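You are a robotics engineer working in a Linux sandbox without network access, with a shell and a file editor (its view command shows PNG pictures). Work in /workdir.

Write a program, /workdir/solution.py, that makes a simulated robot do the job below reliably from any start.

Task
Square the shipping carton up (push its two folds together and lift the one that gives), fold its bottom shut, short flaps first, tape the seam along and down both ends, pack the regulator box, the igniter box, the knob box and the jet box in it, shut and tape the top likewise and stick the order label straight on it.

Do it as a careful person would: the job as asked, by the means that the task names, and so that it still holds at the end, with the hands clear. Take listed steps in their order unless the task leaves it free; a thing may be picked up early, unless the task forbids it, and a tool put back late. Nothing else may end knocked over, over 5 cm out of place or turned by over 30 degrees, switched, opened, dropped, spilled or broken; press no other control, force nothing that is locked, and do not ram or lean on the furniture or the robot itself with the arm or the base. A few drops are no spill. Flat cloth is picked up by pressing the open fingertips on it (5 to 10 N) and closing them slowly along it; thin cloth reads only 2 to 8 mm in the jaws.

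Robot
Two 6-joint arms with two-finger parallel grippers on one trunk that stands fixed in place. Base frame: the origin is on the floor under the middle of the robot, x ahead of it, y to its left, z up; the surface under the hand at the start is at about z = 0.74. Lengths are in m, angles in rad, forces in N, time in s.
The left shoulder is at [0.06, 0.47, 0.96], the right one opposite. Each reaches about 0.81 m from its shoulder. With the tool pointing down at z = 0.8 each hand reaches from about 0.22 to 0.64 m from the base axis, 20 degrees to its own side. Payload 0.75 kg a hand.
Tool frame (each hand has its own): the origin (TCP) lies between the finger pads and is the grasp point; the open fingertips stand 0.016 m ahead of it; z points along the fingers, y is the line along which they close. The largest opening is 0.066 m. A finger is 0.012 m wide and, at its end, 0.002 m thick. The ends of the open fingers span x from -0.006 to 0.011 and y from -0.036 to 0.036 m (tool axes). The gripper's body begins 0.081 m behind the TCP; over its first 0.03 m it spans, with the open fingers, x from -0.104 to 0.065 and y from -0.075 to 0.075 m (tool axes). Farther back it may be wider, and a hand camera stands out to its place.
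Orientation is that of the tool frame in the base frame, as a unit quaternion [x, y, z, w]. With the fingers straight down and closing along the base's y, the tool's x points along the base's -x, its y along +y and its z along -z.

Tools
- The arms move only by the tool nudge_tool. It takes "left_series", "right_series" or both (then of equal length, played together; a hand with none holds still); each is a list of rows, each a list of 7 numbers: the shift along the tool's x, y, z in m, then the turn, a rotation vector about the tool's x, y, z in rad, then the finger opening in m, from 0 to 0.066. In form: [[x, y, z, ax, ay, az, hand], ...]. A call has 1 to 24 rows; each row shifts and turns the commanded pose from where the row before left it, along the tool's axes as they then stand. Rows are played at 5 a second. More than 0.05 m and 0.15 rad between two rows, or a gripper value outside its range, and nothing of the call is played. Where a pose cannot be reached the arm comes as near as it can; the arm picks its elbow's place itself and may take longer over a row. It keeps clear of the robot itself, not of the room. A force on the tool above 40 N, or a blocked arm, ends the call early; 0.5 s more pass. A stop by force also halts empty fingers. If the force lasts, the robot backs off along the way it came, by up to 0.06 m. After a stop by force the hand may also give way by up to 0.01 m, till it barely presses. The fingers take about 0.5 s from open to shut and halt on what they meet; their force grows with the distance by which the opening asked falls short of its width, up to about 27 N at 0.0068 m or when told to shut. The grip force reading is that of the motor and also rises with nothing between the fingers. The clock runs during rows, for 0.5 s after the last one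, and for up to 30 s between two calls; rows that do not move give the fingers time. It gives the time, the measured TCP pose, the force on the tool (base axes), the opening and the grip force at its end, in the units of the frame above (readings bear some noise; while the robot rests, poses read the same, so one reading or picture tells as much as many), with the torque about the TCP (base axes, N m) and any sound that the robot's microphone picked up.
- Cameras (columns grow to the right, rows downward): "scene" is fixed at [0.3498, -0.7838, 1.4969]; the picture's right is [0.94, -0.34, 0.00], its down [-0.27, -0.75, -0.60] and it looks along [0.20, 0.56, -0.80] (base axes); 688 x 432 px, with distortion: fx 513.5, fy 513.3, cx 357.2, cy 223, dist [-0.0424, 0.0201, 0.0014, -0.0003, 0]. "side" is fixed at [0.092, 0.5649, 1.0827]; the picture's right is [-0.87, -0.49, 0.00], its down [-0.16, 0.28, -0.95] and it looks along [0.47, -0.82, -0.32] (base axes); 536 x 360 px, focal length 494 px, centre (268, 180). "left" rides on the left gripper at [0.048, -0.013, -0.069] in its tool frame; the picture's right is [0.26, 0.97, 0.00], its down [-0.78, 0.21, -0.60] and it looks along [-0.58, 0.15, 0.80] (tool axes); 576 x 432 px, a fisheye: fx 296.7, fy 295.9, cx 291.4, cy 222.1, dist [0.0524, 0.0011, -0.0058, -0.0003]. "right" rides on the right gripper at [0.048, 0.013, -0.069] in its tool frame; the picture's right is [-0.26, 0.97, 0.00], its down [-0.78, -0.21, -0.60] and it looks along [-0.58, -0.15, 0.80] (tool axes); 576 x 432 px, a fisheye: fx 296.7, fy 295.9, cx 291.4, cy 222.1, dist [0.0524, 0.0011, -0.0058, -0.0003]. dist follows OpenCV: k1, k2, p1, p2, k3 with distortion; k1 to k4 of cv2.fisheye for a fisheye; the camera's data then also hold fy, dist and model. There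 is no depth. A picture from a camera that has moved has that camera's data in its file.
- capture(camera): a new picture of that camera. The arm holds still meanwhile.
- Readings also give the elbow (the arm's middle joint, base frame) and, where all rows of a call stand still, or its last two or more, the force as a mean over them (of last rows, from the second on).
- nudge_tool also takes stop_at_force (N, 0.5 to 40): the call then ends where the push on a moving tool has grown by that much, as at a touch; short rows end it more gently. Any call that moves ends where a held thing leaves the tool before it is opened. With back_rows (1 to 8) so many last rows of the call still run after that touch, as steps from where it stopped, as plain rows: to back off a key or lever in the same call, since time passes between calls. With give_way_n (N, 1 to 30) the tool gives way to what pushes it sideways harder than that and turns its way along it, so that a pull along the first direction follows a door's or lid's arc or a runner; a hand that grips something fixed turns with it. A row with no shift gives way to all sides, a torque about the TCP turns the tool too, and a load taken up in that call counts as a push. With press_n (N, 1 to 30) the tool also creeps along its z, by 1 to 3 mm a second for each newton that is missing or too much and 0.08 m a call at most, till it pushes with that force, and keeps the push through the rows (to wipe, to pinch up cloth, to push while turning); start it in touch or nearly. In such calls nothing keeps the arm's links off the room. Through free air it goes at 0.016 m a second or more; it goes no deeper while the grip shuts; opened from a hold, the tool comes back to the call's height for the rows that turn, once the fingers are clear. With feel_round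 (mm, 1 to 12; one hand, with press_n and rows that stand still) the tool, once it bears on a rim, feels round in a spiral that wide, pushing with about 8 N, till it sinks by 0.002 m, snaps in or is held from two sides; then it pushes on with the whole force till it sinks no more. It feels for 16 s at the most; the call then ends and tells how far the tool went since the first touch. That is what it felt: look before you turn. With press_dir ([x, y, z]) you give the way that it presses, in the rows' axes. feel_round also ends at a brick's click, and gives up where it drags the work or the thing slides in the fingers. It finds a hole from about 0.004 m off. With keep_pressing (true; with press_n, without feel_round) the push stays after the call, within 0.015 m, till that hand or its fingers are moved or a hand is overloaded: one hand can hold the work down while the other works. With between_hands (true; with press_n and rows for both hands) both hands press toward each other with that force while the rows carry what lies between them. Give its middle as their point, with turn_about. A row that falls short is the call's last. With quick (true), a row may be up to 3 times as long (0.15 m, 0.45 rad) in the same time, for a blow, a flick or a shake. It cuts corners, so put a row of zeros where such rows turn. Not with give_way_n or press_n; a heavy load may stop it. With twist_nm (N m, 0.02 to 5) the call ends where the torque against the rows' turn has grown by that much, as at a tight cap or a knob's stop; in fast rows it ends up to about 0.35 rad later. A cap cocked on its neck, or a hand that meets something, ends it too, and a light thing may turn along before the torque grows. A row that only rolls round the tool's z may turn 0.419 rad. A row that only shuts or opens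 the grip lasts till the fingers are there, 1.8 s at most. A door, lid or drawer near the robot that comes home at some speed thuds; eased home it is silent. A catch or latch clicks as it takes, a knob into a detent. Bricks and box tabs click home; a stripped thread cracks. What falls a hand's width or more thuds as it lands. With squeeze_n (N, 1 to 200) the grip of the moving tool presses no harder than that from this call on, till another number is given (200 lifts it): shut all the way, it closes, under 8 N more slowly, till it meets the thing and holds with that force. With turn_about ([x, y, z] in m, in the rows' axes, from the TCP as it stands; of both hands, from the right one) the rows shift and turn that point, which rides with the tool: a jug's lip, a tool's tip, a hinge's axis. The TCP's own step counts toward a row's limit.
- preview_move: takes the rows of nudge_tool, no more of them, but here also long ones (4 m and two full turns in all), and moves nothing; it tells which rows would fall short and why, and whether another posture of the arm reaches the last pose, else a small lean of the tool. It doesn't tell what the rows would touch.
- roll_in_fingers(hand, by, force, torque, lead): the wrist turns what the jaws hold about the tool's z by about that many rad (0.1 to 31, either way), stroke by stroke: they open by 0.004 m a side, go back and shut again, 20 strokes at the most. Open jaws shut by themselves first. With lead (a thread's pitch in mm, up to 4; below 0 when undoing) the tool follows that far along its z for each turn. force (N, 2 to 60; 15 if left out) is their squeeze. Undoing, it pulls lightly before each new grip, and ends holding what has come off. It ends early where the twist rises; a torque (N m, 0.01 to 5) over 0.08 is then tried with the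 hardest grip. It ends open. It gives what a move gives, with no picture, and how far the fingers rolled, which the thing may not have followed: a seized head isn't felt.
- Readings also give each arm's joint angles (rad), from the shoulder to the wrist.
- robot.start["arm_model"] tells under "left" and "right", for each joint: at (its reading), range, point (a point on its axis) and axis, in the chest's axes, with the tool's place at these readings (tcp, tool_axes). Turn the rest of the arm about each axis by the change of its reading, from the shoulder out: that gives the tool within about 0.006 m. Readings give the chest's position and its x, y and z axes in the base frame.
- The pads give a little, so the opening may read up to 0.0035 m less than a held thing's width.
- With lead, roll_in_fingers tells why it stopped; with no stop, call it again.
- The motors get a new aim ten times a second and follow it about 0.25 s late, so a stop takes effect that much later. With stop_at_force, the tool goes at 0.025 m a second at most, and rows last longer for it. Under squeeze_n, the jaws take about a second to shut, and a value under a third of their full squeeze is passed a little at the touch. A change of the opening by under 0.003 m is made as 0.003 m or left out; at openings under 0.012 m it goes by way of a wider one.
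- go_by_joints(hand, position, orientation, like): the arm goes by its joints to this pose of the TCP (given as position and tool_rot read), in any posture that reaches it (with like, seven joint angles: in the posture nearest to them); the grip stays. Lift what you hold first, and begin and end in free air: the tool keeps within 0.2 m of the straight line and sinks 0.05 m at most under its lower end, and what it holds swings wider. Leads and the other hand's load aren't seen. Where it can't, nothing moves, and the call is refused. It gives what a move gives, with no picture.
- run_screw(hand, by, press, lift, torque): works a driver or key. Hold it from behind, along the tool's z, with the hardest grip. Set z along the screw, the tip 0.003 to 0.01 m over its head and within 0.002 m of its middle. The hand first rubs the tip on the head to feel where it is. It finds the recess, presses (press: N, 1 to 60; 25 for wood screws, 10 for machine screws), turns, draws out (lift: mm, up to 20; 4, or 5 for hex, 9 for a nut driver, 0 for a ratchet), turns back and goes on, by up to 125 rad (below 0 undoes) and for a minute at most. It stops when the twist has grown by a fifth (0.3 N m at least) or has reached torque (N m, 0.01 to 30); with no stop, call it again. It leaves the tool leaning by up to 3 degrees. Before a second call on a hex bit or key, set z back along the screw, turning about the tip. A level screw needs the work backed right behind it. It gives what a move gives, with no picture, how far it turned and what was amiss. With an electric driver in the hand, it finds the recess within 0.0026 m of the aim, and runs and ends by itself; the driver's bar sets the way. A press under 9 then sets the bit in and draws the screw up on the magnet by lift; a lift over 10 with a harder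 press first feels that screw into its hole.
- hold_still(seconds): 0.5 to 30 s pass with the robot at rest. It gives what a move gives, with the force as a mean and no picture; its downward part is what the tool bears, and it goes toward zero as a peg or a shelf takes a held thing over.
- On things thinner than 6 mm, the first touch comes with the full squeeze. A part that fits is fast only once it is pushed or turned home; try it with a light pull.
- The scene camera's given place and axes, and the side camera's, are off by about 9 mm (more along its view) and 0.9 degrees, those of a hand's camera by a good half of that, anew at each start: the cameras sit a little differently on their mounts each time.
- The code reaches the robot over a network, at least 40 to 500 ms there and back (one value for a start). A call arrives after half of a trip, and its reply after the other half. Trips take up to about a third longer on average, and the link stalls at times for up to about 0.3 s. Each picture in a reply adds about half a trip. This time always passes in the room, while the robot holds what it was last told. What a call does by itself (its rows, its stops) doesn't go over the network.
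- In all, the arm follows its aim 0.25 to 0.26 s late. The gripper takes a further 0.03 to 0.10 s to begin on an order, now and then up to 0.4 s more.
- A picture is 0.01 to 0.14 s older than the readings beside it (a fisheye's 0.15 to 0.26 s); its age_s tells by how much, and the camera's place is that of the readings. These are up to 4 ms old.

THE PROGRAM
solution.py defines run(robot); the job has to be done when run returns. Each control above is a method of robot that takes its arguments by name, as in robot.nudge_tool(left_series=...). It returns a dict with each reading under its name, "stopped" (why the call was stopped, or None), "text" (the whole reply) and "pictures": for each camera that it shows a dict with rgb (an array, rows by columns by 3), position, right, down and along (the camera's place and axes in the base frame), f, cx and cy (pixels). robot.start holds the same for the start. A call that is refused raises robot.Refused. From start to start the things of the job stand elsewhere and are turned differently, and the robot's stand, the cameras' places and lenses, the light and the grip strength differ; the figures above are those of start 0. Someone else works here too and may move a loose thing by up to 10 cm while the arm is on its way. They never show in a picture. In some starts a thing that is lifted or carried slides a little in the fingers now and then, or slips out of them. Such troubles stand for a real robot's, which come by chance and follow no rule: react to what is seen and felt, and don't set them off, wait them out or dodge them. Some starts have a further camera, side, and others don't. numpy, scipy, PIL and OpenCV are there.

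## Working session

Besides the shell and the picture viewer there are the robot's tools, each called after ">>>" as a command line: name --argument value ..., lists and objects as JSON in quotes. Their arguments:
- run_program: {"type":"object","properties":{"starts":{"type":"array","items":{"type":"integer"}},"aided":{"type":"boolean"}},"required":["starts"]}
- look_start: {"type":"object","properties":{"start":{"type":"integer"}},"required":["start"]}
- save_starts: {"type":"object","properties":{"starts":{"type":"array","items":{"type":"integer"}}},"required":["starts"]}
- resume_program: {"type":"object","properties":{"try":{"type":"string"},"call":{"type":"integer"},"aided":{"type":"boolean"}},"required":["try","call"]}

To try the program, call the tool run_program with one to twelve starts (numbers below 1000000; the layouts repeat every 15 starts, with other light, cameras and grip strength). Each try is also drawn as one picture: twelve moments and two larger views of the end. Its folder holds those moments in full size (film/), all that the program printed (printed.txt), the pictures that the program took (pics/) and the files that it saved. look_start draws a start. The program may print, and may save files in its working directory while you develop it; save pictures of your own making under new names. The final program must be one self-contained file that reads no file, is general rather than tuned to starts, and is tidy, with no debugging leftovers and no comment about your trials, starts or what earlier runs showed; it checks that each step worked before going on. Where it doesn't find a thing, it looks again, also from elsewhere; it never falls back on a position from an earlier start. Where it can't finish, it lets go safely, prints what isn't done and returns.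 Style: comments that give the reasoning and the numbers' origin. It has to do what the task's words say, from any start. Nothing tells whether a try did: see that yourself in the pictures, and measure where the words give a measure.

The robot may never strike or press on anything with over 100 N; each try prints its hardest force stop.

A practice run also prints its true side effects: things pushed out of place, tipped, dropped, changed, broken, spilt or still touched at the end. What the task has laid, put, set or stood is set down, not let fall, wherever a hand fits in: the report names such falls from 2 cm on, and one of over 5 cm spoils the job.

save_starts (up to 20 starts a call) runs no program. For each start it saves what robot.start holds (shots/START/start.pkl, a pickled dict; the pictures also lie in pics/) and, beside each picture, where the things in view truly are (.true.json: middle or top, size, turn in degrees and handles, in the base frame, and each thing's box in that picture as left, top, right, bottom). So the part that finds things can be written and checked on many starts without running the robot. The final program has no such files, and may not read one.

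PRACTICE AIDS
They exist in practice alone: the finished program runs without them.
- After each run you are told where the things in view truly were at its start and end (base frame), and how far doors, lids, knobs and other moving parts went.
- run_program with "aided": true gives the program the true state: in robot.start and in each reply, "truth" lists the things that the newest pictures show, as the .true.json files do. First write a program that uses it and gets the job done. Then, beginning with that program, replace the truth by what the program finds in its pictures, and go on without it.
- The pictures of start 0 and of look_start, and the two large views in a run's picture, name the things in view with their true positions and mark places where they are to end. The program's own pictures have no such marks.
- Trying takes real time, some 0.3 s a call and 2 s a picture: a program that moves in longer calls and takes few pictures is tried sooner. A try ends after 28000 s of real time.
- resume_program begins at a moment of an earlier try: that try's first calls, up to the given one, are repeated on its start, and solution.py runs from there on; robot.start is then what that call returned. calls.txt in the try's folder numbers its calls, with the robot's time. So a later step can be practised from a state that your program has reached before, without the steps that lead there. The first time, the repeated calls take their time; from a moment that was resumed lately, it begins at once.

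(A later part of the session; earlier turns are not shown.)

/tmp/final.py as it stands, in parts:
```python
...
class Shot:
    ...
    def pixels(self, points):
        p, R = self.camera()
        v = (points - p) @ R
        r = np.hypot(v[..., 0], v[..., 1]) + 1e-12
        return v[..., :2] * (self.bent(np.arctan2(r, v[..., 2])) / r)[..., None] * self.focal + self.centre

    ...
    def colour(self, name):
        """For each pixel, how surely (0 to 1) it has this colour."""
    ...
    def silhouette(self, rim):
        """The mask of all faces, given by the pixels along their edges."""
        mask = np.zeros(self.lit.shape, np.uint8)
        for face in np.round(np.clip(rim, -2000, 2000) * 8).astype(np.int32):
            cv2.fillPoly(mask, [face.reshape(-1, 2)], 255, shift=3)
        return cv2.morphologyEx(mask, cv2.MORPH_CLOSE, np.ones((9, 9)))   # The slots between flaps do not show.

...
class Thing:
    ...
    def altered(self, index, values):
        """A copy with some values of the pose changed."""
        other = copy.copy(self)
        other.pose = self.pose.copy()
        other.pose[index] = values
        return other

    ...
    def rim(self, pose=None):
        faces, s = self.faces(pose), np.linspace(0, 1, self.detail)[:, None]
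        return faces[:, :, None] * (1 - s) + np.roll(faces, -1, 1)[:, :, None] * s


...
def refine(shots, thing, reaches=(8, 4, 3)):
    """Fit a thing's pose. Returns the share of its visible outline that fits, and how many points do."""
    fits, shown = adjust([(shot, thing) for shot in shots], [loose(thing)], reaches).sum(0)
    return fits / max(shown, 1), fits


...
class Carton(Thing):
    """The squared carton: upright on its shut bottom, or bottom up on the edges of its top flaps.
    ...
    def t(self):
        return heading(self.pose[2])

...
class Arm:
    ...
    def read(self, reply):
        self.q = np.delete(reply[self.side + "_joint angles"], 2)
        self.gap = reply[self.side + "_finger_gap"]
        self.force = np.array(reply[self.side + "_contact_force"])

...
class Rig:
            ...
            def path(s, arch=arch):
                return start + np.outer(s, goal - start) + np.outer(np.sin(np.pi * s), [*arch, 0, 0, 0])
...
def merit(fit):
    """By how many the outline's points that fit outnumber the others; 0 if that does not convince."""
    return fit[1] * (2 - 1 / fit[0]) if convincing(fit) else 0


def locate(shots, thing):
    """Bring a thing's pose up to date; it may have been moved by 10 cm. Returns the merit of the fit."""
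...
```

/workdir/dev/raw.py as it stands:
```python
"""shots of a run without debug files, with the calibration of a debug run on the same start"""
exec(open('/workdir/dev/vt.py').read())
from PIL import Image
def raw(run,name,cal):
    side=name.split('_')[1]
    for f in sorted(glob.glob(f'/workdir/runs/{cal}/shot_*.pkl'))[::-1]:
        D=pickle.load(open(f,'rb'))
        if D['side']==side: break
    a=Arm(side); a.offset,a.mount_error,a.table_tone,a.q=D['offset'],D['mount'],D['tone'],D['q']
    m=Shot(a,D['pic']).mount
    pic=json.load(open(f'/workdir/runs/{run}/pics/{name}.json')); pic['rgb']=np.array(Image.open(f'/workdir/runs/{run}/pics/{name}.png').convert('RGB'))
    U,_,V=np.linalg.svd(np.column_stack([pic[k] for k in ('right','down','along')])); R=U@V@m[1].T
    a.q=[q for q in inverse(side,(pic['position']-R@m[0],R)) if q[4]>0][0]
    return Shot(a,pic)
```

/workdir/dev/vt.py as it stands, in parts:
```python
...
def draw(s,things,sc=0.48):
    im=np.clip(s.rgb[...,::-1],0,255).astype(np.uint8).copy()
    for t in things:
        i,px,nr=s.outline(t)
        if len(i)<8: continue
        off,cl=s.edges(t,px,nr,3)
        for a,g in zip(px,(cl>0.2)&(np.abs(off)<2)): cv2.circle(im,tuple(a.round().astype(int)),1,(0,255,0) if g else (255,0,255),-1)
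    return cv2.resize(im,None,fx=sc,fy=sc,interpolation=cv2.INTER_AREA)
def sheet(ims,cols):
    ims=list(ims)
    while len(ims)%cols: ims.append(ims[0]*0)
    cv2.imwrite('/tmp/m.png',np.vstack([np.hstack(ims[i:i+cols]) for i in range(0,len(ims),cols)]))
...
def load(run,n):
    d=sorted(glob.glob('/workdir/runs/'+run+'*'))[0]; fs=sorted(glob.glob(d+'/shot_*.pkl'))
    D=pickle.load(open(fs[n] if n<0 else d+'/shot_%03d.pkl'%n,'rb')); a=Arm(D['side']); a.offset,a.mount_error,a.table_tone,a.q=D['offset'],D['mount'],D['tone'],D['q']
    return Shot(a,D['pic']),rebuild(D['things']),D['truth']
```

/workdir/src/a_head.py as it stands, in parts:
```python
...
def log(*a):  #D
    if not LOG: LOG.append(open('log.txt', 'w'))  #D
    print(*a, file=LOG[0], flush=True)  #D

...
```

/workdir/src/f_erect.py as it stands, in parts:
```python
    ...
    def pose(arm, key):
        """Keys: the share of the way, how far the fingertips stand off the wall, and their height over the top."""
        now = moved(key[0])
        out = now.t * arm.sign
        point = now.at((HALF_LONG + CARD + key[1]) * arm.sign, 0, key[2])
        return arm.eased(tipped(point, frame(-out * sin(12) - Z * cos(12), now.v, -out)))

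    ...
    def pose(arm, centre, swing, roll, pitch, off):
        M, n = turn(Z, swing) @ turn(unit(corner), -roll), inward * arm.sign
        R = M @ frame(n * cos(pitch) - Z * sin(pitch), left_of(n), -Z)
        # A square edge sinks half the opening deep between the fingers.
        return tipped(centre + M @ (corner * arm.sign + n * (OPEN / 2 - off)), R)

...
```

```bash
cd /workdir; ls runs | wc -l; ls runs/111_start49 | head -20; ls runs/111_start49 | wc -l; RUN=111_start49 dev/lg "flaps|truth|scores|STEP|locate carton" 220 | head -70; cat dev/build; ls dev/*.py | wc -l; du -sh runs
```

```text
220
calls.txt
film
film.png
log.txt
pics
printed.txt
shot_001.pkl
shot_002.pkl
shot_003.pkl
shot_004.pkl
shot_005.pkl
shot_006.pkl
shot_007.pkl
shot_008.pkl
shot_009.pkl
shot_010.pkl
shot_011.pkl
shot_012.pkl
shot_013.pkl
shot_014.pkl
122
STEP 0 find the things
 locate carton [0.94 1887] [0.504 -0.13 -89.719] moved [-0.07 0.029 -0.033]
STEP 1 make room
STEP 2 square the carton
 locate carton [0.88 154] [0.507 -0.131 -89.758] moved [0.248 0.512 0.017]
 locate carton [0.86 158] [0.491 -0.147 -90.179] moved [0.651 -1.664 -0.421]
 locate carton [0.93 308] [0.502 -0.175 -90.35 93.185] moved [11.772 2.016 -0.171]
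 locate carton [0.56 191] [0.491 -0.177 -90.179 74] moved [0 0 0]
 locate carton [0.37 117] [0.491 -0.177 -90.179 58] moved [0 0 0]
 locate carton [0.36 113] [0.491 -0.177 -90.179 42] moved [0 0 0]
 locate carton [0.31 114] [0.491 -0.177 -90.179 3] moved [0 0 0]
 scores [285 0 0 0 0]
 flaps [93]
 >> truth [0.5, -0.176, 0.742] -91.0 0 lw=93 rw=93
STEP 3 stand it bottom up
 locate carton [0.7 202] [0.404 -0.113 89.411 89.656 1.187 0.485 0 1.696] moved [-1.089 6.655 -0.238]
 locate carton [0.43 124] [0.405 -0.12 89.65 75 0 0 0 0] moved [0 0 0]
 locate carton [0.46 138] [0.405 -0.12 89.65 60 0 0 0 0] moved [0 0 0]
 locate carton [0.34 106] [0.405 -0.12 -90.35 90] moved [0 0 0]
 scores [117 0 0 0]
 flaps [90 1 1 0 2]
 >> truth [0.314, -0.113, 0.876] -91.0 90 lw=90 rw=90
STEP 4 place it for taping
 locate carton [0.88 286] [0.39 -0.081 140.762 89.638 0.752 1.396 0.127 0.711] moved [0.399 4.274 -1.238]
 locate carton [0.81 256] [0.392 -0.083 140.623 87.796 0.751 1.912 0.17 1.661] moved [2.336 2.364 -1.377]
 scores [248 197]
 flaps [90 1 1 0 1]
 >> truth [0.333, -0.15, 0.876] -38.0 90 lw=89 rw=89
STEP 5 fold the short bottom flaps
 locate carton [0.86 280] [0.394 -0.083 142.191 89.158 1.611 87 -0.813 87.15] moved [3.627 -2.763 1.475]
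 scores [235]
 flaps [89 2 87 -1 87]
 >> truth [0.338, -0.154, 0.876] -37.0 90 lbf=98 lw=88 rbf=98 rw=88
STEP 6 shut and tape the bottom
 locate carton [0.61 92] [0.4 -0.085 144.418 89.242 90.305 89.996 89.032 90] moved [6.273 -1.031 2.187]
 locate carton [0.88 256] [0.399 -0.085 143.958 88.108 90.69 89.977 90.203 89.982] moved [-1.752 -0.158 -0.46]
 locate carton [0.67 195] [0.399 -0.084 143.79 87.806 49.768 90 52.295 90.099] moved [-1.636 0.373 -0.628]
 scores [221 101]
 flaps [88 91 90 91 90]
 >> truth [0.343, -0.155, 0.876] -35.0 90 bbf=90 fbf=90 lbf=91 lw=88 rbf=93 rw=88
STEP 7 turn the carton over
 locate carton [0.87 225] [0.408 -0.121 64.047 92.037 1.77 1.036 1.278 0.523] moved [3.398 -0.999 -2.616]
 locate carton [0.73 186] [0.409 -0.121 63.622 91.537 94.783 90.018 93.876 90.231] moved [3.621 -0.799 -3.041]
 scores [191 116]
 flaps [92 2 1 1 1]
 >> truth [0.485, -0.158, 0.793] -116.0 90 lbf=91 lw=88 rbf=93 rw=88
STEP 8 place it for packing
 locate carton [0.87 251] [0.39 -0.034 140.678 92.579 0.859 1.085 0.928 1.033] moved [0.353 1.343 -1.322]
 locate carton [0.81 232] [0.396 -0.039 140.433 86.94 0.464 1.563 1.321 4.776] moved [6.091 -3.94 -1.567]
 scores [214 176]
 flaps [93 1 1 1 1]
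 >> truth [0.44, 0.034, 0.793] -39.0 90 bbf=90 lbf=91 lw=88 rw=88
STEP 9 open its top wide
 locate carton [0.82 256] [0.39 -0.036 139.112 91.923 -23.075 1.706 -24.227 1.36] moved [-0.316 -2.161 -1.528]
 locate carton [0.62 176] [0.39 -0.035 138.968 92.456 -6.84 1.373 1.19 0.911] moved [-0.799 -1.557 -1.671]
 scores [201 70]
 flaps [92 -23 2 -24 1]
 >> truth [0.442, 0.03, 0.793] -41.0 90 bbf=90 btf=-25 ftf=-25 lbf=90 lw=88 rw=88
STEP 10 pack the regulator box
 locate carton [0.82 253] [0.39 -0.036 139.024 92.072 -23.672 2.464 -23.951 0.93] moved [-0.075 -0.113 -0.077]
 scores [197]
 flaps [92 -24 3 -24 1]
 >> truth [0.442, 0.03, 0.792] -41.0 90 bbf=90 btf=-25 ftf=-25 lbf=90 lw=88 rw=88
STEP 11 pack the igniter box
 locate carton [0.81 257] [0.39 -0.036 139.08 92.086 -23.718 1.969 -23.799 1.338] moved [0.429 -0.303 0.063]
 scores [197]
 flaps [92 -24 2 -24 1]
 >> truth [0.442, 0.03, 0.792] -41.0 90 bbf=90 btf=-25 ftf=-25 lbf=90 lw=88 rw=88
STEP 12 pack the knob box
 locate carton [0.82 258] [0.39 -0.036 139.086 91.955 -23.756 2.197 -23.594 1.319] moved [-0.333 0.001 0.014]
#!/bin/bash
# build [extra files]: development build with debug lines
cd /workdir; cat src/[a-y]_*.py "$@" > solution.py; python3 -m py_compile solution.py
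82
9.8G	runs
```

```bash
cd /workdir; cat src/d_motion.py
```

```text
# ------------------------------------------------------------------ motion

OPEN = 0.066    # the jaws' largest opening
REACH = 0.595   # shoulder to wrist; the arm is straight at 0.606 and weak near it
REST = np.array([-0.1, -0.5, 1.7, 0, 1.3, 0])   # hand drawn in, high, on its own side

# The hand as balls (x, y, z, radius in the tool frame), after the robot's description:
# the fingers' rail, the depth camera on -x, the fisheye on +x, the motor and the wrist.
BODY = np.array([[0, y, -0.098, 0.02] for y in (-0.055, -0.028, 0, 0.028, 0.055)]
                + [[-0.082, 0, -0.112, 0.028], [-0.045, 0, -0.115, 0.02], [0.044, 0, -0.072, 0.024],
                   [0.04, 0, -0.105, 0.022], [0, 0, -0.135, 0.035], [0, 0, -0.17, 0.04]])
FINGER = np.array([[0, 0.001, 0.011, 0.005], [0, 0.002, 0, 0.006], [0, 0.005, -0.015, 0.008],
                   [0, 0.009, -0.035, 0.012], [0, 0.014, -0.06, 0.018]])


def hand_balls(pose, gap, load=()):
    finger = FINGER + [0, gap / 2, 0, 0]
    balls = np.vstack([BODY, finger, finger * [1, -1, 1, 1], *load])
    return np.column_stack([pose[0] + balls[:, :3] @ pose[1].T, balls[:, 3]])


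def clearance(balls, faces):
    """Least distance from any ball to any of the (rectangular) faces."""
    offset = balls[:, None, :3] - faces[:, 0]
    for edge in (faces[:, 1] - faces[:, 0], faces[:, 3] - faces[:, 0]):
        share = np.clip((offset * edge).sum(-1) / ((edge * edge).sum(-1) + 1e-12), 0, 1)
        offset = offset - share[..., None] * edge
    return (np.linalg.norm(offset, axis=-1) - balls[:, 3:]).min()


def spacing(balls, others):
    return (np.linalg.norm(balls[:, None, :3] - others[:, :3], axis=-1) - balls[:, 3:] - others[:, 3]).min()


def body_clearance(balls):
    """Least distance to the robot's base plate and the arms' feet. The robot halts a hand 6 mm short of them."""
    plate = np.hypot(np.maximum(balls[:, 0] - 0.18, 0), np.maximum(balls[:, 2] - 0.835, 0)) - balls[:, 3]
    return min(plate.min(), spacing(balls, np.array([[*level(p, 0.85), 0.11] for p in SHOULDER.values()])))


def friction_band(side, q):
    """Reading less command at which each joint comes to rest, after turning up and after turning down.

    Friction sets the band's width; the shoulder also sags, the more the farther the hand is out."""
    _, wrist, tcp, _ = links(side, q)
    out = np.linalg.norm(level((wrist + tcp) / 2 - SHOULDER[side])) - 0.39
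    middle = np.array([0, 0.2 + 3.2 * out, -0.1, 0, 0.15, 0])
    half = np.array([0.17, 1.0 + 1.4 * out, 0.45, 0.2, 0.25, 0.22])
    return np.radians([middle - half, middle + half])


class Arm:
    """One arm. All poses are true ones: the joints' readings plus the offsets that survey() finds."""

    def __init__(self, side):
        self.side, self.sign = side, 1 if side == "left" else -1
        self.offset, self.mount_error, self.table_tone = np.zeros(6), np.zeros(6), None
        self.grip, self.held, self.load = OPEN, None, ()   # load: the held thing as balls in the tool frame
        self.way = np.zeros(6, int)   # for each joint: 1 if it last turned downward

    def read(self, reply):
        self.q = np.delete(reply[self.side + "_joint angles"], 2)
        self.gap = reply[self.side + "_finger_gap"]
        self.force = np.array(reply[self.side + "_contact_force"])

    @property
    def pose(self):
        return forward(self.side, self.q + self.offset)

    @property
    def aim(self):
        """Where the hand was last meant to be. What it presses on keeps it from there."""
        return forward(self.side, self.aim_q + self.offset)

    def postures(self, poses, start=None):
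        """The ways to pass through all poses without a jump, each as an array of joint readings.
        A plan (without 'start') keeps margins to reach, body and joint ranges for later corrections to use."""
        stretch = max(np.linalg.norm(p - R[:, 2] * HAND - SHOULDER[self.side]) for p, R in poses)
        if stretch > REACH + 0.008 * (start is not None):
            return []
        if start is None and any(p[0] < 0.36 and body_clearance(hand_balls((p, R), OPEN)) < 0.014 for p, R in poses):
            return []
        found = []
        for q in inverse(self.side, poses[0]) if start is None else [start + self.offset]:
            chain = []
            for pose in poses:
                q = advance(self.side, q, pose)
                if q is None:
                    break
                chain.append(q - self.offset)
            else:
                margin = 0.06 * (start is None)
                if np.all((chain > RANGE[:, 0] + margin) & (chain < RANGE[:, 1] - margin)):
                    found.append(np.array(chain))
        return found

    def reaches(self, poses):
        """Whether the arm can follow the poses with its wrist well bent forward. Near straight, it whirls."""
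        return any(chain[:, 4].min() > 0.25 for chain in self.postures(poses))

    def eased(self, pose):
        """The pose, leaned about its fingertips toward the shoulder just as far as the arm's reach requires."""
        tips = offset(pose, back=-0.016)[0]
        axis = unit(np.cross(pose[1][:, 2], tips - SHOULDER[self.side]))
        for lean in np.arange(0, 45, 0.5):
            leaned = tipped(tips, turn(axis, lean) @ pose[1])
            if np.linalg.norm(offset(leaned, back=HAND)[0] - SHOULDER[self.side]) < REACH - 0.012:
                return leaned
        return pose

    def balls(self, q):
        elbow, wrist, tcp, R = links(self.side, q + self.offset)
        forearm = [[*(wrist + (elbow - wrist) * s), 0.04] for s in np.linspace(0, 1, 6)]
        return np.vstack([hand_balls((tcp, R), self.grip, self.load), forearm])

    def rows(self, chain):
        """Rows for nudge_tool that lead along joint postures, with the friction allowed for."""
        rows = []
        for q in chain:
            moved = np.abs(q - self.aim_q) > 0.0015
            self.way = np.where(moved, q < self.aim_q, self.way)
            self.aim_q = np.where(moved, q, self.aim_q)
            p, R = forward(self.side, q - friction_band(self.side, q)[self.way, range(6)])
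            shift, spin = self.sent[1].T @ (p - self.sent[0]), rotvec(self.sent[1].T @ R)
            # A row may go 0.05 m and 0.15 rad at the most; what is left over goes into the next.
            shift *= min(1, 0.049 / (np.linalg.norm(shift) + 1e-12))
            spin *= min(1, 0.148 / (np.linalg.norm(spin) + 1e-12))
            self.sent = self.sent[0] + self.sent[1] @ shift, self.sent[1] @ rot(spin)
            rows.append([*map(float, shift), *map(float, spin), float(self.grip)])
        return rows

    def still(self, count):
        """Rows that leave the hand where it is."""
        return [[0.0] * 6 + [float(self.grip)]] * count

    def restart(self):
        """Take the reading as the command, as the robot does after a stop."""
        self.aim_q, self.sent = self.q.copy(), forward(self.side, self.q)

    def settle(self, before):
        """After a move in free air the joints that moved lie at the edge of their friction band.
        Counting from there makes the next move take out whatever miss is left."""
        band, sent = friction_band(self.side, self.q), nearest(self.side, self.sent, self.q)
        lag = np.clip(self.q - (self.q if sent is None else sent), *band)
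        lag = np.where((self.q - before) * (1 - 2 * self.way) > 0.006, band[self.way, range(6)], lag)
        self.aim_q, self.sent = self.q.copy(), forward(self.side, self.q - lag)


class Stopped(Trouble):
    """The robot ended a move early."""


class Rig:
    """Both arms, and the things that they have to keep clear of."""

    def __init__(self, robot):
        self.robot, self.heard = robot, ""
        self.things, self.packed, self.fixed = {}, {}, ROOM
        self.front = self.edge = None   # where the table ends toward the robot and toward its left
        self.gun_home = None            # where the tape gun was first taken from
        self.strip_whole = False        # whether the last strip of tape was heard to go on in one piece
        self.left, self.right = self.arms = Arm("left"), Arm("right")
        self.truth = {}  #D
        self.call("hold_still", seconds=0.5)
        for arm in self.arms:
            arm.restart()

    def call(self, name, **arguments):
        reply = getattr(self.robot, name)(**arguments)
        self.debug(reply)  #D
        self.heard += " ".join(re.findall(r"heard:.*", reply["text"]))
        if "left_joint angles" in reply:
            for arm in self.arms:
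                arm.read(reply)
        return reply

    def play(self, chains, touching=()):
        """Lead arms along joint postures, together, 24 rows to a call. Arms in 'touching' are meant to press."""
        before = {arm: arm.q.copy() for arm in chains}
        first, stops, count = 0, 0, max(map(len, chains.values())) + 1
        while first < count:
            steps = range(first, min(first + 24, count))
            series = {arm.side + "_series": arm.rows([chains[arm][min(i, len(chains[arm]) - 1)] for i in steps])
                      if arm in chains else arm.still(len(steps)) for arm in self.arms}
            reply = self.call("nudge_tool", **series)
            stop = reply["stopped"] or "out of reach" in reply["text"] and "a pose was out of reach"
            first += len(steps)
            if stop:
                self.report(chains, reply)  #D
                log(*[l[:300] for l in reply["text"].split("\n") if "reach" in l or "stopped" in l], [a.q.round(2) for a in chains])  #D
                for arm in self.arms:
                    arm.restart()
                # The robot also stops when a flap that merely slid between the fingers comes out of them,
                # and when friction in the joints adds to an intended push and the sum reads 40 N.
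                row, stops = re.search(r"row (\d+)", stop), stops + 1
                slid = "left the tool" in stop and not any(arm.held for arm in self.arms)
                pushed = "force" in stop and touching
                for arm in self.arms:
                    if "left the tool" in stop and f"{arm.side} hand" in stop:
                        arm.held, arm.load = None, ()
                if not row or stops > 3 or not (slid or pushed):
                    raise Stopped(stop)
                first = steps[0] + int(row[1]) + (4 if pushed else 0)
        self.report(chains, reply)  #D
        for arm in chains:
            if arm not in touching:
                arm.settle(before[arm])

    def follow(self, paths, touching=()):
        """Lead hands along equally many poses, a row to each; more where a joint would have to turn fast."""
        for _ in range(4):
            paths = {arm: path if arm.held or arm.postures(path, arm.aim_q) else list(map(arm.eased, path))
                     for arm, path in paths.items()}
            chains = {arm: arm.postures(path, arm.aim_q) for arm, path in paths.items()}
            if not all(chains.values()):
                log("NO CHAIN", [(a.side, a.aim_q, p[0][0], p[-1][0]) for a, p in paths.items() if not chains[a]])  #D
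                raise Trouble("a hand cannot follow its path")
            turns = [np.abs(np.diff([arm.aim_q, *chains[arm][0]], axis=0)).max(1) for arm in paths]
            fast = np.max(turns, axis=0) > 0.25
            if not fast.any():
                break
            paths = {arm: [p for a, b, more in zip([arm.aim] + path, path, fast) for p in between(a, b, count=1 + more)]
                     for arm, path in paths.items()}
        self.play({arm: chain[0] for arm, chain in chains.items()}, touching)

    def go(self, goals, step=0.02, touching=(), exact=False):
        """Move hands straight to poses. With 'exact', a miss of over 2 mm is taken out afterwards."""
        count = max(len(between(arm.aim, goal, step)) for arm, goal in goals.items())
        self.follow({arm: between(arm.aim, goal, count=count) for arm, goal in goals.items()}, touching)
        if exact and any(np.linalg.norm(arm.pose[0] - goal[0]) > 0.002 for arm, goal in goals.items()):
            self.go(goals, step, touching)

    def shift(self, moves, **how):
        self.go({arm: (arm.aim[0] + move, arm.aim[1]) for arm, move in moves.items()}, **how)

    def jaws(self, gaps):
        """Open or shut jaws. Three rows last 0.6 s, a little more than their whole stroke takes."""
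        for arm, gap in gaps.items():
            arm.grip = gap
        reply = self.call("nudge_tool", **{arm.side + "_series": arm.still(3) for arm in self.arms})
        log("jaws", [(a.side[0], round(a.gap * 1000, 1)) for a in gaps], reply["stopped"] or "")  #D
        if reply["stopped"]:
            for arm in self.arms:
                arm.restart()

    def grasp(self, arm, thing, thinnest, thickest, load=()):
        """Shut the jaws and check by their opening that the thing is between them."""
        self.jaws({arm: 0})
        if not thinnest <= arm.gap <= thickest:
            raise Trouble(f"the {thing.name} was not gripped")
        arm.held, arm.load = thing, load

    def release(self, arm, gap):
        arm.held, arm.load = None, ()
        self.jaws({arm: min(gap, OPEN)})

    def back_off(self, *arms):
        """After a mishap: lower what is still held until it rests on something, let go, and draw the hands away."""
        for arm in arms:
            with suppress(Trouble):
                while arm.held and TABLE < arm.aim[0][2] > arm.pose[0][2] - 0.012:
                    self.shift({arm: -Z * 0.012}, step=0.004, touching=[arm])
            self.release(arm, arm.gap + 0.02)
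        for arm in arms:
            with suppress(Trouble):
                # Up first: a hand that still presses would drag along what it touches.
                self.go({arm: offset(arm.pose, Z * 0.01)}, 0.01)
                self.go({arm: offset(arm.aim, Z * 0.01, 0.05)}, 0.01)
                out = level(arm.aim[0] - SHOULDER[arm.side])
                self.shift({arm: Z * max(1.03 - arm.aim[0][2], 0) - unit(out) * max(np.linalg.norm(out) - 0.52, 0)})
        self.rest(*arms)

    def faces(self, *skip):
        skip += self.left.held, self.right.held
        return np.concatenate([self.fixed] + [t.solid() for t in self.things.values() if t not in skip])

    def other(self, arm):
        return self.arms[arm is self.left]

    def room(self, arm):
        """A function that gives how far this arm, in a posture, is from the things and the other arm."""
        faces, others = self.faces(), self.other(arm).balls(self.other(arm).q)

        def free(q):
            balls = arm.balls(q)
            return min(clearance(balls, faces), spacing(balls, others), body_clearance(balls))
        return free

    def travel(self, arm, goal):
        """Go to a posture through free air, joint by joint, arching over or round what is in the way."""
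        if spacing(arm.balls(goal), self.other(arm).balls(self.other(arm).q)) < 0.015:
            self.rest(self.other(arm))
        start, free = arm.aim_q, self.room(arm)
        s, straightest = np.linspace(0, 1, 25), min(0.4, start[2], goal[2]) - 0.001
        # 3 cm of room cover the calibration's error and the lag; near its ends the way may have as little as they do.
        need = np.minimum(0.03, np.minimum(free(start) + 0.2 * s, free(goal) + 0.2 * (1 - s)) - 0.004)
        best = -np.inf, None
        for arch in sorted(product((0, -0.3), np.arange(0, -0.9, -0.1), (0, 0.3, -0.3)), key=np.linalg.norm):
            def path(s, arch=arch):
                return start + np.outer(s, goal - start) + np.outer(np.sin(np.pi * s), [*arch, 0, 0, 0])
            margin = min(min(free(q) - n, q[2] - straightest, 3 - q[2]) for q, n in zip(path(s), need))
            best = max(best, (margin, path), key=lambda b: b[0])
            if margin >= 0:
                break
        log("travel", arm.side, goal.round(1), np.round(arch, 1), round(best[0], 3))  #D
        if best[0] < -0.025:
            raise Trouble(f"no free way for the {arm.side} arm")
        fine = best[1](np.linspace(0, 1, 121))
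        poses = [forward(arm.side, q) for q in fine]
        # The way is cut into rows that keep well within a row's limits.
        cost = np.cumsum([0] + [max(np.linalg.norm(b[0] - a[0]) / 0.035, np.linalg.norm(rotvec(a[1].T @ b[1])) / 0.13,
                                    np.abs(k - q).max() / 0.15)
                                for a, b, q, k in zip(poses, poses[1:], fine, fine[1:])])
        marks = np.linspace(0, cost[-1], int(cost[-1]) + 3)[1:]
        self.play({arm: best[1](np.interp(marks, cost + np.arange(121) * 1e-9, np.linspace(0, 1, 121)))})
        if np.abs(arm.q - goal).max() > 0.3:
            raise Trouble(f"the {arm.side} arm ended in another posture")

    def choose(self, arm, options):
        """Of options (cost, poses, tag), take the cheapest that the arm can follow.
        Returns its tag and the posture to begin in. A wrist that is straight or bent backward counts extra."""
        best = np.inf, None, None
        for cost, poses, tag in sorted(options, key=lambda option: option[0]):
            if cost >= best[0]:
                break
            for chain in arm.postures(through(poses, 0.03, 0.15)):
                backward, straight = chain[0][4] < 0, np.abs(chain[:, 4]).min() < 0.2
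                total = cost + 0.02 * np.abs(chain[0] - arm.q).sum() + 0.5 * backward + straight
                best = min(best, (total, tag, chain[0]), key=lambda b: b[0])
        if best[2] is None:
            raise Trouble(f"the {arm.side} hand cannot reach")
        return best[1:]

    def approach(self, arm, options, gap):
        """Choose among options, go to the first pose with the jaws at 'gap', and return the tag."""
        tag, q = self.choose(arm, options)
        arm.grip = gap
        self.travel(arm, q)
        return tag

    def rest(self, *arms):
        for arm in arms:
            if np.abs(arm.q - REST).max() > 0.1:
                self.travel(arm, REST)

    def look(self, arm):
        """A picture from where the hand is, once the soft joints have come to rest."""
        self.call("hold_still", seconds=0.5)
        picture = self.call("capture", camera=arm.side)["pictures"][arm.side]
        self.keep(arm, picture)  #D
        return Shot(arm, picture)

    def view(self, arm, eye, target, roll=0):
        """A picture of a target from about 'eye', with the hand rolled about so far from its easy posture."""
        arm.grip = OPEN
        free, options = self.room(arm), []
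        # The fingers fill the picture's lower half, so the target is put 13 degrees above the middle.
        own = frame([-0.39, 0.1 * arm.sign, 0.914], Y)
        for back, extra in product((0, 0.04, 0.08, 0.12), (0, 25, -25, 50, -50)):
            place = eye + unit(SHOULDER[arm.side] + Z * 0.2 - eye) * back
            gaze = unit(target - place)
            R = turn(gaze, roll + extra) @ frame(gaze, left_of(place - SHOULDER[arm.side])) @ own.T
            pose = place - R @ [0.048, -0.013 * arm.sign, -0.069], R   # the camera's stated place on the hand
            options += [(back + abs(extra) / 500, q[0]) for q in arm.postures([pose]) if q[0][4] > 0.2]
        for _, q in sorted(options, key=lambda option: option[0]):
            if free(q) > 0.025:
                self.travel(arm, q)
                return self.look(arm)
        raise Trouble(f"the {arm.side} camera finds no place to look from")

    def debug(self, r):  #D
        self.clock = r.get("clock", getattr(self, "clock", 0))  #D
        self.now = {t["name"].replace("shipping carton ", "").replace("shipping ", ""): t for t in r.get("truth", [])} or getattr(self, "now", {})  #D
        self.truth.update(self.now)  #D
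        for l in r["text"].split("\n"):  #D
            if l.startswith("heard"): log("   ", l[:100])  #D
    def report(self, chains, r):  #D
        for a in chains:  #D
            log(round(self.clock), a.side[0], a.pose[0], "miss", ((a.pose[0] - a.aim[0]) * 1000).round(), np.degrees(rotvec(a.pose[1] @ a.aim[1].T)).round(), "F", a.force.round(), "g", round(a.gap * 1000, 1), (r["stopped"] or "")[:90], "SHORT" * ("out of reach" in r["text"]))  #D
    def state(self, tag=""):  #D
        t = self.now; c = t.get("carton")  #D
        s = " ".join(f"{''.join(w[0] for w in k.split())}={v['now']:.0f}" for k, v in sorted(t.items()) if "now" in v and abs(v["now"]) > 1.5 and k != "back wall")  #D
        if c: log("   >>", tag, c["centre"], c["yaw"], c["tilt"], s, *[(t[k]["centre"], t[k]["yaw"], t[k]["tilt"]) for k in t if k == tag])  #D
    def save(self, name):  #D
        things = {k: (t.pose, t.z, getattr(t, "upright", None)) for k, t in self.things.items()}  #D
        rest = {k: v for k, v in self.__dict__.items() if k not in ("robot", "things", "left", "right", "arms", "packed")}; rest["done"] = list(self.packed)  #D
        pickle.dump((things, rest, [dict(a.__dict__, held=a.held and a.held.name) for a in self.arms]), open(f"state_{name}.pkl", "wb")); log("SAVED", name, "clock", self.clock)  #D
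    def resume(self):  #D
        if not RESUME: return 0  #D
        found = [pickle.load(open(f, "rb")) for run in RESUME[0].split() for f in glob.glob(f"/workdir/runs/{run}*/state_{RESUME[1]}.pkl")]  #D
        things, rest, arms = min(found, key=lambda d: abs(d[1]["clock"] - self.clock) + 10 * np.abs(d[2][0]["q"] - self.left.q).sum() + 10 * np.abs(d[2][1]["q"] - self.right.q).sum())  #D
        if abs(rest["clock"] - self.clock) > 4: raise SystemExit(f"wrong call: clock {self.clock} for {rest['clock']}")  #D
        self.__dict__.update(rest)  #D
        for a, d in zip(self.arms, arms): a.__dict__.update(d); a.load = a.load or ()  #D
        self.things = rebuild(things); self.packed = {n: Box(n) for n in BOXES if n not in self.things}  #D
        for a in self.arms: a.held = self.things.get(a.held) if isinstance(a.held, str) else None  #D
        return RESUME[2] if len(RESUME) > 2 else RESUME[1] + 1  #D
    def keep(self, arm, picture):  #D
        self.count = getattr(self, "count", 0) + 1  #D
        log("shot", self.count, arm.side, arm.q.round(2))  #D
        pickle.dump(dict(side=arm.side, q=arm.q.copy(), pic=picture, truth=self.now, offset=arm.offset, mount=arm.mount_error, tone=arm.table_tone, things={k: (t.pose, t.z, getattr(t, 'upright', None)) for k, t in self.things.items()}), open(f"shot_{self.count:03d}.pkl", "wb"))  #D
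def rebuild(things):  #D
    out, fresh = {}, {e[0].name: e[0] for e in wanted()}  #D
    for k, (pose, z, upright) in things.items():  #D
        t = fresh[k] if len(pose) == 3 else Thing("carton", "card", lying, pose, detail=20) if len(pose) == 4 else Carton(upright, pose, 0)  #D
        t.pose, t.z, out[k] = np.array(pose), z, t  #D
    return out  #D
```

```bash
cd /workdir; cat > dev/fl.py <<'EOF'
"""offline test of refit_long_flaps on stored examine pairs"""
exec(open('/workdir/dev/raw.py').read())
def cases(pattern):
    for d in sorted(glob.glob('/workdir/runs/'+pattern)):
        if not os.path.exists(d+'/log.txt'): continue
        L=open(d+'/log.txt').read().split('\n'); sh=[]; loc=[]; step=''
        for i,l in enumerate(L):
            l=l.strip()
            if l.startswith('STEP'): step=l.split()[1]
            if l.startswith('shot '): sh.append(int(l.split()[1])); loc=[]
            if l.startswith('locate carton'): loc.append(np.array(re.findall(r'\[(.*?)\]',l)[1].split(),float))
            if l.startswith('scores'): sc=np.array(re.findall(r'\[(.*?)\]',l)[0].split(),float)
            if l.startswith('flaps'):
                fl=np.array(re.findall(r'\[(.*?)\]',l)[0].split(),float)
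                if len(fl)==5: yield os.path.basename(d),int(step),sh[-2:],loc[-len(sc):][sc.argmax()],fl,L[i+1].strip()
def cover(shots,t):
    return sum((s.colour('card')*(1+s.lit)-s.lit)[s.silhouette(s.pixels(t.rim()))>0].sum() for s in shots)
if __name__=='__main__':
  n=0
  for c in cases('*'):
    n+=1
    if np.abs(c[3][[4,6]]-c[4][[1,3]]).max()>10: print(c[0],c[1],c[2],c[3][2:].round(),c[4],c[5][9:])
  print(n)
EOF
python3 dev/fl.py
```

```text
109_start32 3 [32, 33] [97. 98.  1. -0.  2.  2.] [99. 30.  2.  2.  1.] [0.325, -0.148, 0.876] -83.0 90 lw=98 rw=98
109_start32 4 [34, 35] [142.  84.  30.   3.   1.   1.] [84.  0.  4.  2.  0.] [0.349, -0.159, 0.876] -38.0 90 lw=84 rw=84
110_start42 3 [32, 33] [104.  90.   1.   0.   2.   1.] [90. 45.  2.  2. -0.] [0.33, -0.134, 0.876] -76.0 90 lw=89 rw=89
110_start42 4 [34, 35] [142.  88.  45.   2.   0.   0.] [88. -1.  2.  0.  0.] [0.344, -0.151, 0.876] -38.0 90 lw=88 rw=88
111_start50 3 [36, 37] [104.  89.   1.  -1.   1.   0.] [89. 46.  1.  1. -0.] [0.327, -0.17, 0.876] -76.0 90 lw=89 rw=89
111_start50 5 [40, 41] [140.  89.  39.  87.  -1.  87.] [88. -0. 87. -0. 87.] [0.346, -0.148, 0.876] -38.0 90 lbf=85 lw=88 rbf=86 rw=88
986
```

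```bash
cd /workdir; cat > dev/fl2.py <<'EOF'
exec(open('/workdir/dev/fl.py').read().split("if __name__")[0])
def trial(shots,carton,tag):
    out=[]
    for index in (4,6):
        options=[carton]+[carton.altered(index,a) for a in range(-60,61,15)]
        m=[merit(refine(shots,o,(6,3)))*(1.1 if o is carton else 1) for o in options]
        cv=[cover(shots,o) for o in options]; k=int(np.argmax(m))
        out.append(f"{options[0].pose[index]:.0f}->{options[k].pose[index]:.0f} m {m[0]:.0f}/{m[k]:.0f} cov {cv[k]-cv[0]:.0f} (bestcov {options[int(np.argmax(cv))].pose[index]:.0f} {max(cv)-cv[0]:.0f})")
        carton=options[k]
    print(tag,' | '.join(out),flush=True)
if __name__=='__main__':
  for a,b in ((152,155),(170,173),(188,191)):
    shots=[raw('114_start1009',f'{a}_left','115_start1009'),raw('114_start1009',f'{b}_right','115_start1009')]
    c=Carton(False,(0.405,-0.12),89); locate(shots,c); trial(shots,c,f'1009 {c.pose.round(2)}')
  C=list(cases('1[01]*'))
  for c in C:
    if np.abs(c[3][[4,6]]-c[4][[1,3]]).max()>10:
        shots=[load(c[0],n)[0] for n in c[2]]; t=Carton(c[1]>=7,c[3],c[3][2],c[3][3],c[3][4:]); trial(shots,t,f'{c[0]} {c[1]}')
  rng=np.random.default_rng(0)
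  for k in rng.permutation(len(C))[:30]:
    c=C[k]
    if c[1] in (6,16): continue
    shots=[load(c[0],n)[0] for n in c[2]]; t=Carton(c[1]>=7,c[3],c[3][2],c[3][3],c[3][4:]); i=rng.choice([4,6]); d=rng.choice([-45,-25,25,45]); t.pose[i]+=d
    locate(shots,t); trial(shots,t,f'{c[0]} s{c[1]} {c[4][[1,3]]} i{i} d{d}:')
EOF
time python3 dev/fl2.py
```

```text
1009 [ 0.4  -0.12 89.   90.    0.    0.    0.    0.  ] 2->2 m 0/0 cov 0 (bestcov 30 2486) | 3->60 m 80/113 cov -43 (bestcov 3 0)
1009 [ 0.4  -0.12 89.   90.    0.    0.    0.    0.  ] 2->2 m 0/0 cov 0 (bestcov 31 2533) | 3->-60 m 0/94 cov -23068 (bestcov 30 85)
1009 [ 0.4  -0.12 89.16 89.53  2.17 -0.63  0.9   1.99] 2->2 m 93/93 cov 0 (bestcov 60 2699) | 3->45 m 99/109 cov 57 (bestcov 45 57)
109_start32 3 1->1 m 164/164 cov 0 (bestcov 31 2244) | 2->2 m 184/184 cov 0 (bestcov 15 293)
109_start32 4 30->0 m 217/256 cov 890 (bestcov 12 929) | 2->2 m 281/281 cov 0 (bestcov 2 0)
110_start42 3 1->45 m 199/208 cov 2742 (bestcov 32 2856) | 2->2 m 232/232 cov 0 (bestcov 2 16)
110_start42 4 45->-1 m 217/240 cov 1042 (bestcov 13 1245) | 0->0 m 266/266 cov 0 (bestcov 0 0)
111_start50 3 1->1 m 226/226 cov 0 (bestcov 30 2381) | 1->1 m 218/218 cov 0 (bestcov 1 0)
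111_start50 5 37->-0 m 195/264 cov 1796 (bestcov -0 1796) | -0->-0 m 290/290 cov 0 (bestcov -0 9)
100_start2 s8 [-1.  2.] i6 d25: -1->-1 m 213/213 cov 0 (bestcov -1 2) | 27->2 m 213/237 cov 2324 (bestcov 2 2324)
103_start24 s17 [94. 89.] i4 d25: 117->117 m 163/163 cov 0 (bestcov 117 0) | 84->84 m 164/164 cov 0 (bestcov 84 0)
100_start9 s12 [-25. -23.] i4 d-45: -70->-27 m 120/155 cov 4967 (bestcov 14 5704) | -23->-23 m 188/188 cov 0 (bestcov -23 0)
100_start11 s9 [-25. -25.] i6 d-45: -25->-25 m 75/75 cov 0 (bestcov -26 60) | -54->-26 m 0/169 cov 2544 (bestcov -26 2544)
100_start9 s11 [-25. -23.] i6 d25: -25->-25 m 129/129 cov 0 (bestcov 15 1215) | 2->-24 m 128/164 cov 1099 (bestcov -24 1099)
111_start48 s3 [2. 1.] i4 d-25: -17->60 m 139/204 cov 5812 (bestcov 45 5874) | 1->1 m 226/226 cov 0 (bestcov 1 0)
111_start51 s12 [-24. -24.] i4 d-25: -42->-17 m 125/149 cov 2194 (bestcov -17 2194) | -24->-24 m 163/163 cov 0 (bestcov -25 34)
111_start30 s14 [-26. -24.] i6 d-25: -25->-25 m 150/150 cov 0 (bestcov -27 342) | -28->-28 m 151/151 cov 0 (bestcov -26 149)
100_start12 s7 [2. 2.] i6 d45: 2->2 m 80/80 cov 0 (bestcov 2 0) | 47->2 m 80/99 cov 3133 (bestcov 2 3133)
109_start31 s4 [-0.  1.] i4 d-45: -42->0 m 200/255 cov 4664 (bestcov 0 4664) | 1->1 m 285/285 cov 0 (bestcov 1 0)
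110_start45 s9 [-24. -24.] i6 d-25: -24->-24 m 166/166 cov 0 (bestcov -24 0) | -25->-25 m 185/185 cov 0 (bestcov -25 0)
109_start33 s4 [ 1. -0.] i4 d45: 46->1 m 212/247 cov 3534 (bestcov 1 3534) | -0->-0 m 267/267 cov 0 (bestcov -0 1)
100_start5 s10 [-24. -23.] i6 d45: -24->-24 m 141/141 cov 0 (bestcov 15 32) | 22->-25 m 141/183 cov 3460 (bestcov -25 3460)
109_start25 s5 [1. 0.] i6 d-45: 1->1 m 120/120 cov 0 (bestcov 1 1) | -53->0 m 131/232 cov 4026 (bestcov 0 4026)
109_start31 s12 [-24. -23.] i4 d25: -8->-29 m 140/150 cov -253 (bestcov -4 104) | -23->-23 m 169/169 cov 0 (bestcov -24 19)
115_start1000 s5 [-3. -0.] i6 d-25: -2->-2 m 268/268 cov 0 (bestcov -2 1) | -1->-1 m 256/256 cov 0 (bestcov -0 29)
109_start22 s17 [97. 96.] i4 d25: 120->120 m 188/188 cov 0 (bestcov 120 0) | 96->96 m 187/187 cov 0 (bestcov 96 0)
103_start17 s17 [93. 90.] i4 d45: 137->137 m 166/166 cov 0 (bestcov 137 0) | 89->89 m 169/169 cov 0 (bestcov 89 0)
109_start29 s5 [-0. -0.] i4 d-45: -40->-0 m 157/268 cov 4463 (bestcov -0 4463) | -0->-0 m 293/293 cov 0 (bestcov -0 0)
100_start2 s11 [-24. -23.] i6 d-45: -24->-24 m 0/0 cov 0 (bestcov -24 0) | -68->-24 m 0/166 cov 8855 (bestcov -24 8855)
111_start54 s8 [0. 1.] i6 d45: 0->0 m 216/216 cov 0 (bestcov 12 44) | 46->1 m 218/228 cov 4427 (bestcov 1 4427)
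109_start34 s9 [-23. -25.] i4 d-25: -40->60 m 119/140 cov 3572 (bestcov 15 4230) | -25->-25 m 150/150 cov 0 (bestcov -26 79)
111_start50 s12 [-26. -23.] i4 d-25: -38->-27 m 165/191 cov 1566 (bestcov -27 1566) | -23->-23 m 208/208 cov 0 (bestcov -23 0)
100_start12 s4 [1. 1.] i6 d25: 1->1 m 221/221 cov 0 (bestcov 1 0) | 25->-0 m 220/221 cov 2334 (bestcov -0 2334)
110_start39 s3 [-0.  1.] i4 d25: 28->-0 m 197/201 cov -307 (bestcov 17 264) | 1->1 m 228/228 cov 0 (bestcov 1 10)
real	0m26.896s
user	0m26.702s
sys	0m0.200s
```

```bash
cd /workdir; cat > /tmp/t3.py <<'EOF'
exec(open('/workdir/dev/fl.py').read().split("if __name__")[0])
shots=[raw('114_start1009',f'188_left','115_start1009'),raw('114_start1009',f'191_right','115_start1009')]
c=Carton(False,(0.405,-0.12),89); print(locate(shots,c),c.pose)
ims=[draw(s,[c],0.9) for s in shots]+[cv2.resize(np.repeat((s.colour('card')*255).astype(np.uint8)[...,None],3,2),None,fx=.9,fy=.9,interpolation=cv2.INTER_AREA) for s in shots]
sheet(ims,2)
EOF
python3 /tmp/t3.py
```

```text
88.99999999999997 [ 0.404 -0.118 89.158 89.532  2.172 -0.626  0.901  1.994]
```

View /tmp/m.png

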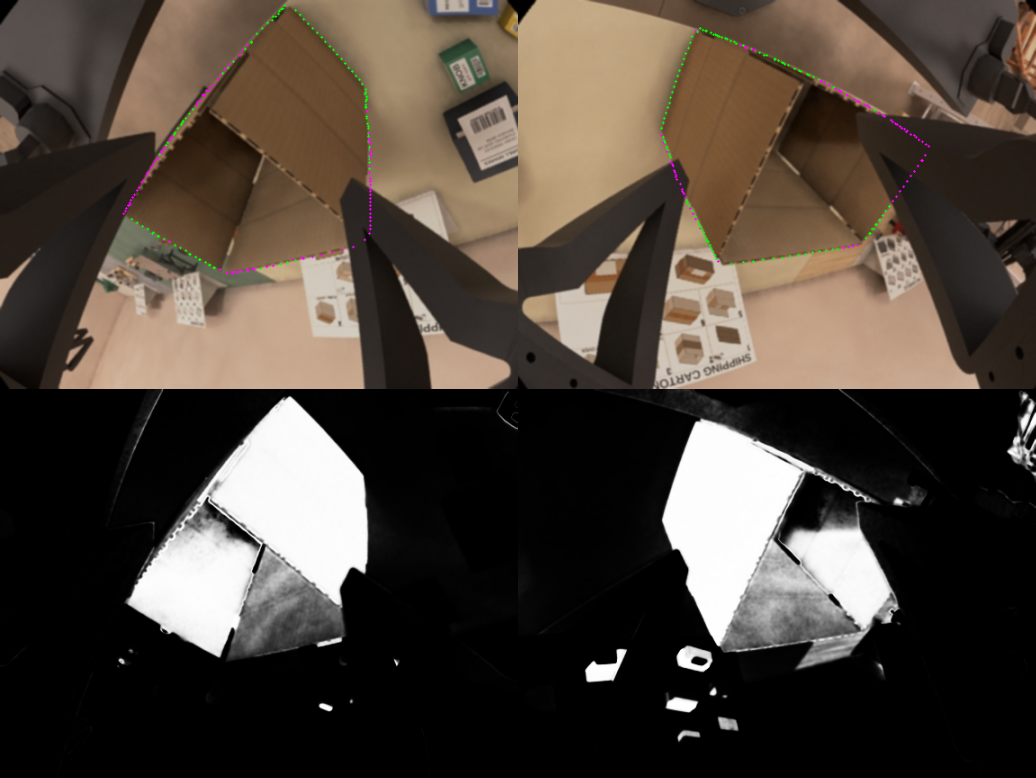

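```bash
cd /workdir; grep -n "examine(" src/*.py | cut -c1-170; cat > dev/fl3.py <<'EOF'
exec(open('/workdir/dev/fl.py').read().split("if __name__")[0])
def cover2(shots,t):
    return sum((s.colour('card')-0.2*s.lit)[s.silhouette(s.pixels(t.rim()))>0].sum() for s in shots)
def refit(shots,carton,mode):
    carton=carton.altered(0,carton.pose[0])
    for index in (4,6):
        options=[carton]+[carton.altered(index,a) for a in range(-60,61,15)]
        m=np.array([merit(refine(shots,o,(6,3)))*(1.1 if o is carton else 1) for o in options])
        if mode:
            cv=np.array([cover2(shots,o) for o in options]); m[1:]*=cv[1:]>cv[0]+mode
        carton=options[np.argmax(m)]
    return carton.pose[[4,6]].round()
def both(shots,t,true,tag):
    r=[refit(shots,t,m) for m in (0,100)]; bad=[np.abs(x-true).max()>12 for x in r]
    if any(bad): print(tag,'from',t.pose[[4,6]].round(),'true',true,*r,flush=True)
    return bad
for a,b in ((152,155),(170,173),(188,191)):
    shots=[raw('114_start1009',f'{a}_left','115_start1009'),raw('114_start1009',f'{b}_right','115_start1009')]
    c=Carton(False,(0.404,-0.118),89); refine(shots,c); both(shots,c,np.zeros(2),'1009')
C=[c for c in cases('1[01]*') if c[1]<16 and c[1]!=6 and '>>' in c[5]]
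def true(c):
    return np.array([c[4][1],c[4][3]])*(c[1]>=9)
tot=[]
for c in C:
    if c[1] in (3,7):
        shots=[load(c[0],n)[0] for n in c[2]]; t=Carton(c[1]>=7,c[3],c[3][2],c[3][3],c[3][4:]); tot.append(both(shots,t,true(c),f'{c[0]} s{c[1]}'))
print(len(tot),np.sum(tot,0)); tot=[]
rng=np.random.default_rng(1)
for k in rng.permutation(len(C))[:200]:
    c=C[k]
    shots=[load(c[0],n)[0] for n in c[2]]; t=Carton(c[1]>=7,c[3],c[3][2],c[3][3],c[3][4:]); i=rng.choice([4,6]); d=rng.choice([-45,-25,25,45]); t.pose[i]+=d
    locate(shots,t); tot.append(both(shots,t,true(c),f'{c[0]} s{c[1]}'))
print(len(tot),np.sum(tot,0))
EOF
time python3 dev/fl3.py
```

```text
src/e_survey.py:151:def examine(rig, *guesses):
src/f_erect.py:171:    carton, _ = examine(rig, *[lying_tube(place, angle) for angle in (90, 74, 58, 42, 3)])
src/f_erect.py:199:    return isinstance(examine(rig, *guesses)[0], Carton)
src/f_erect.py:244:    carton, _ = examine(rig, carton, carton.altered(3, carton.pose[3] - 10))
src/f_erect.py:273:    return examine(rig, moved(1))[0]
src/f_erect.py:311:    return examine(rig, carton, other)[0].upright
src/g_flaps.py:89:    carton, _ = examine(rig, folded)
src/g_flaps.py:116:    return examine(rig, carton.altered([4, 6], -22), carton.altered([4, 6], 0))[0].pose[[4, 6]].max() < -10
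src/h_tape.py:332:    carton, shots = examine(rig, carton.altered(slice(4, 8), 90), carton.altered(slice(4, 8), (50, 90, 50, 90)))
src/i_boxes.py:288:    box, (carton, _) = rig.things[name], examine(rig, rig.things["carton"])
src/j_label.py:66:    carton, _ = examine(rig, rig.things["carton"])
1009 from [2. 3.] true [0. 0.] [ 1. 60.] [2. 5.]
1009 from [2. 4.] true [0. 0.] [ 2. 60.] [2. 5.]
110_start42 s3 from [1. 2.] true [0. 0.] [45.  2.] [1. 2.]
111_start48 s3 from [1. 1.] true [0. 0.] [60.  1.] [2. 1.]
111_start48 s7 from [88. 89.] true [0. 0.] [88. 89.] [88. 89.]
111_start48 s7 from [88. 90.] true [0. 0.] [88. 91.] [88. 91.]
111_start48 s7 from [88. 89.] true [0. 0.] [88. 90.] [88. 90.]
111_start48 s7 from [88. 89.] true [0. 0.] [88. 88.] [88. 88.]
111_start48 s7 from [88. 87.] true [0. 0.] [88. 87.] [88. 87.]
111_start48 s7 from [88. 87.] true [0. 0.] [89. 86.] [89. 86.]
111_start48 s7 from [88. 87.] true [0. 0.] [88. 87.] [88. 87.]
111_start48 s7 from [88. 87.] true [0. 0.] [88. 87.] [88. 87.]
112_start48 s7 from [89. 89.] true [0. 0.] [88. 89.] [88. 89.]
123 [11  9]
100_start13 s3 from [ -0. -19.] true [-0.  0.] [45.  2.] [-0.  2.]
110_start45 s7 from [ 3. 46.] true [0. 0.] [ 3. 46.] [ 3. 46.]
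109_start29 s8 from [-22.   2.] true [0. 0.] [0. 2.] [-21.   2.]
111_start46 s7 from [ 2. 46.] true [0. 0.] [ 2. 46.] [ 2. 46.]
111_start48 s7 from [88. 44.] true [0. 0.] [88. 44.] [88. 44.]
100_start3 s3 from [ 2. 25.] true [0. 0.] [ 2. 25.] [ 2. 25.]
110_start37 s3 from [  1. -19.] true [0. 0.] [ 1. 45.] [ 1. 45.]
102_start6 s13 from [-47. -26.] true [-25. -26.] [-26. -26.] [-46. -26.]
111_start48 s7 from [63. 90.] true [0. 0.] [63. 91.] [63. 91.]
109_start31 s7 from [  1. -24.] true [0. 0.] [ 1. 30.] [1. 1.]
111_start51 s7 from [ 1. 46.] true [0. 0.] [ 1. 46.] [ 1. 46.]
109_start32 s7 from [ 2. 46.] true [0. 0.] [ 2. 46.] [ 2. 46.]
110_start38 s14 from [-69. -25.] true [-24. -25.] [-40. -25.] [-40. -25.]
111_start48 s7 from [133.  87.] true [0. 0.] [134.  86.] [134.  86.]
110_start39 s13 from [-35. -22.] true [-23. -22.] [ 46. -22.] [-29. -22.]
111_start47 s8 from [ 0. 46.] true [0. 0.] [ 0. 46.] [ 0. 46.]
111_start48 s7 from [88. 44.] true [0. 0.] [88. 43.] [88. 43.]
110_start42 s7 from [ 1. 26.] true [0. 0.] [ 1. 26.] [ 1. 26.]
109_start34 s9 from [-43. -25.] true [-23. -25.] [ 60. -25.] [-24. -25.]
110_start38 s11 from [-46. -25.] true [-25. -24.] [-26. -25.] [-39. -25.]
109_start28 s15 from [-66. -21.] true [-23. -22.] [-26. -21.] [-65. -21.]
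103_start24 s3 from [ 1. 46.] true [-0.  0.] [-0.  1.] [ 1. 46.]
100_start12 s8 from [-45.   1.] true [0. 0.] [-0.  1.] [-45.   1.]
200 [17 19]
real	6m42.619s
user	6m40.473s
sys	0m0.720s
```

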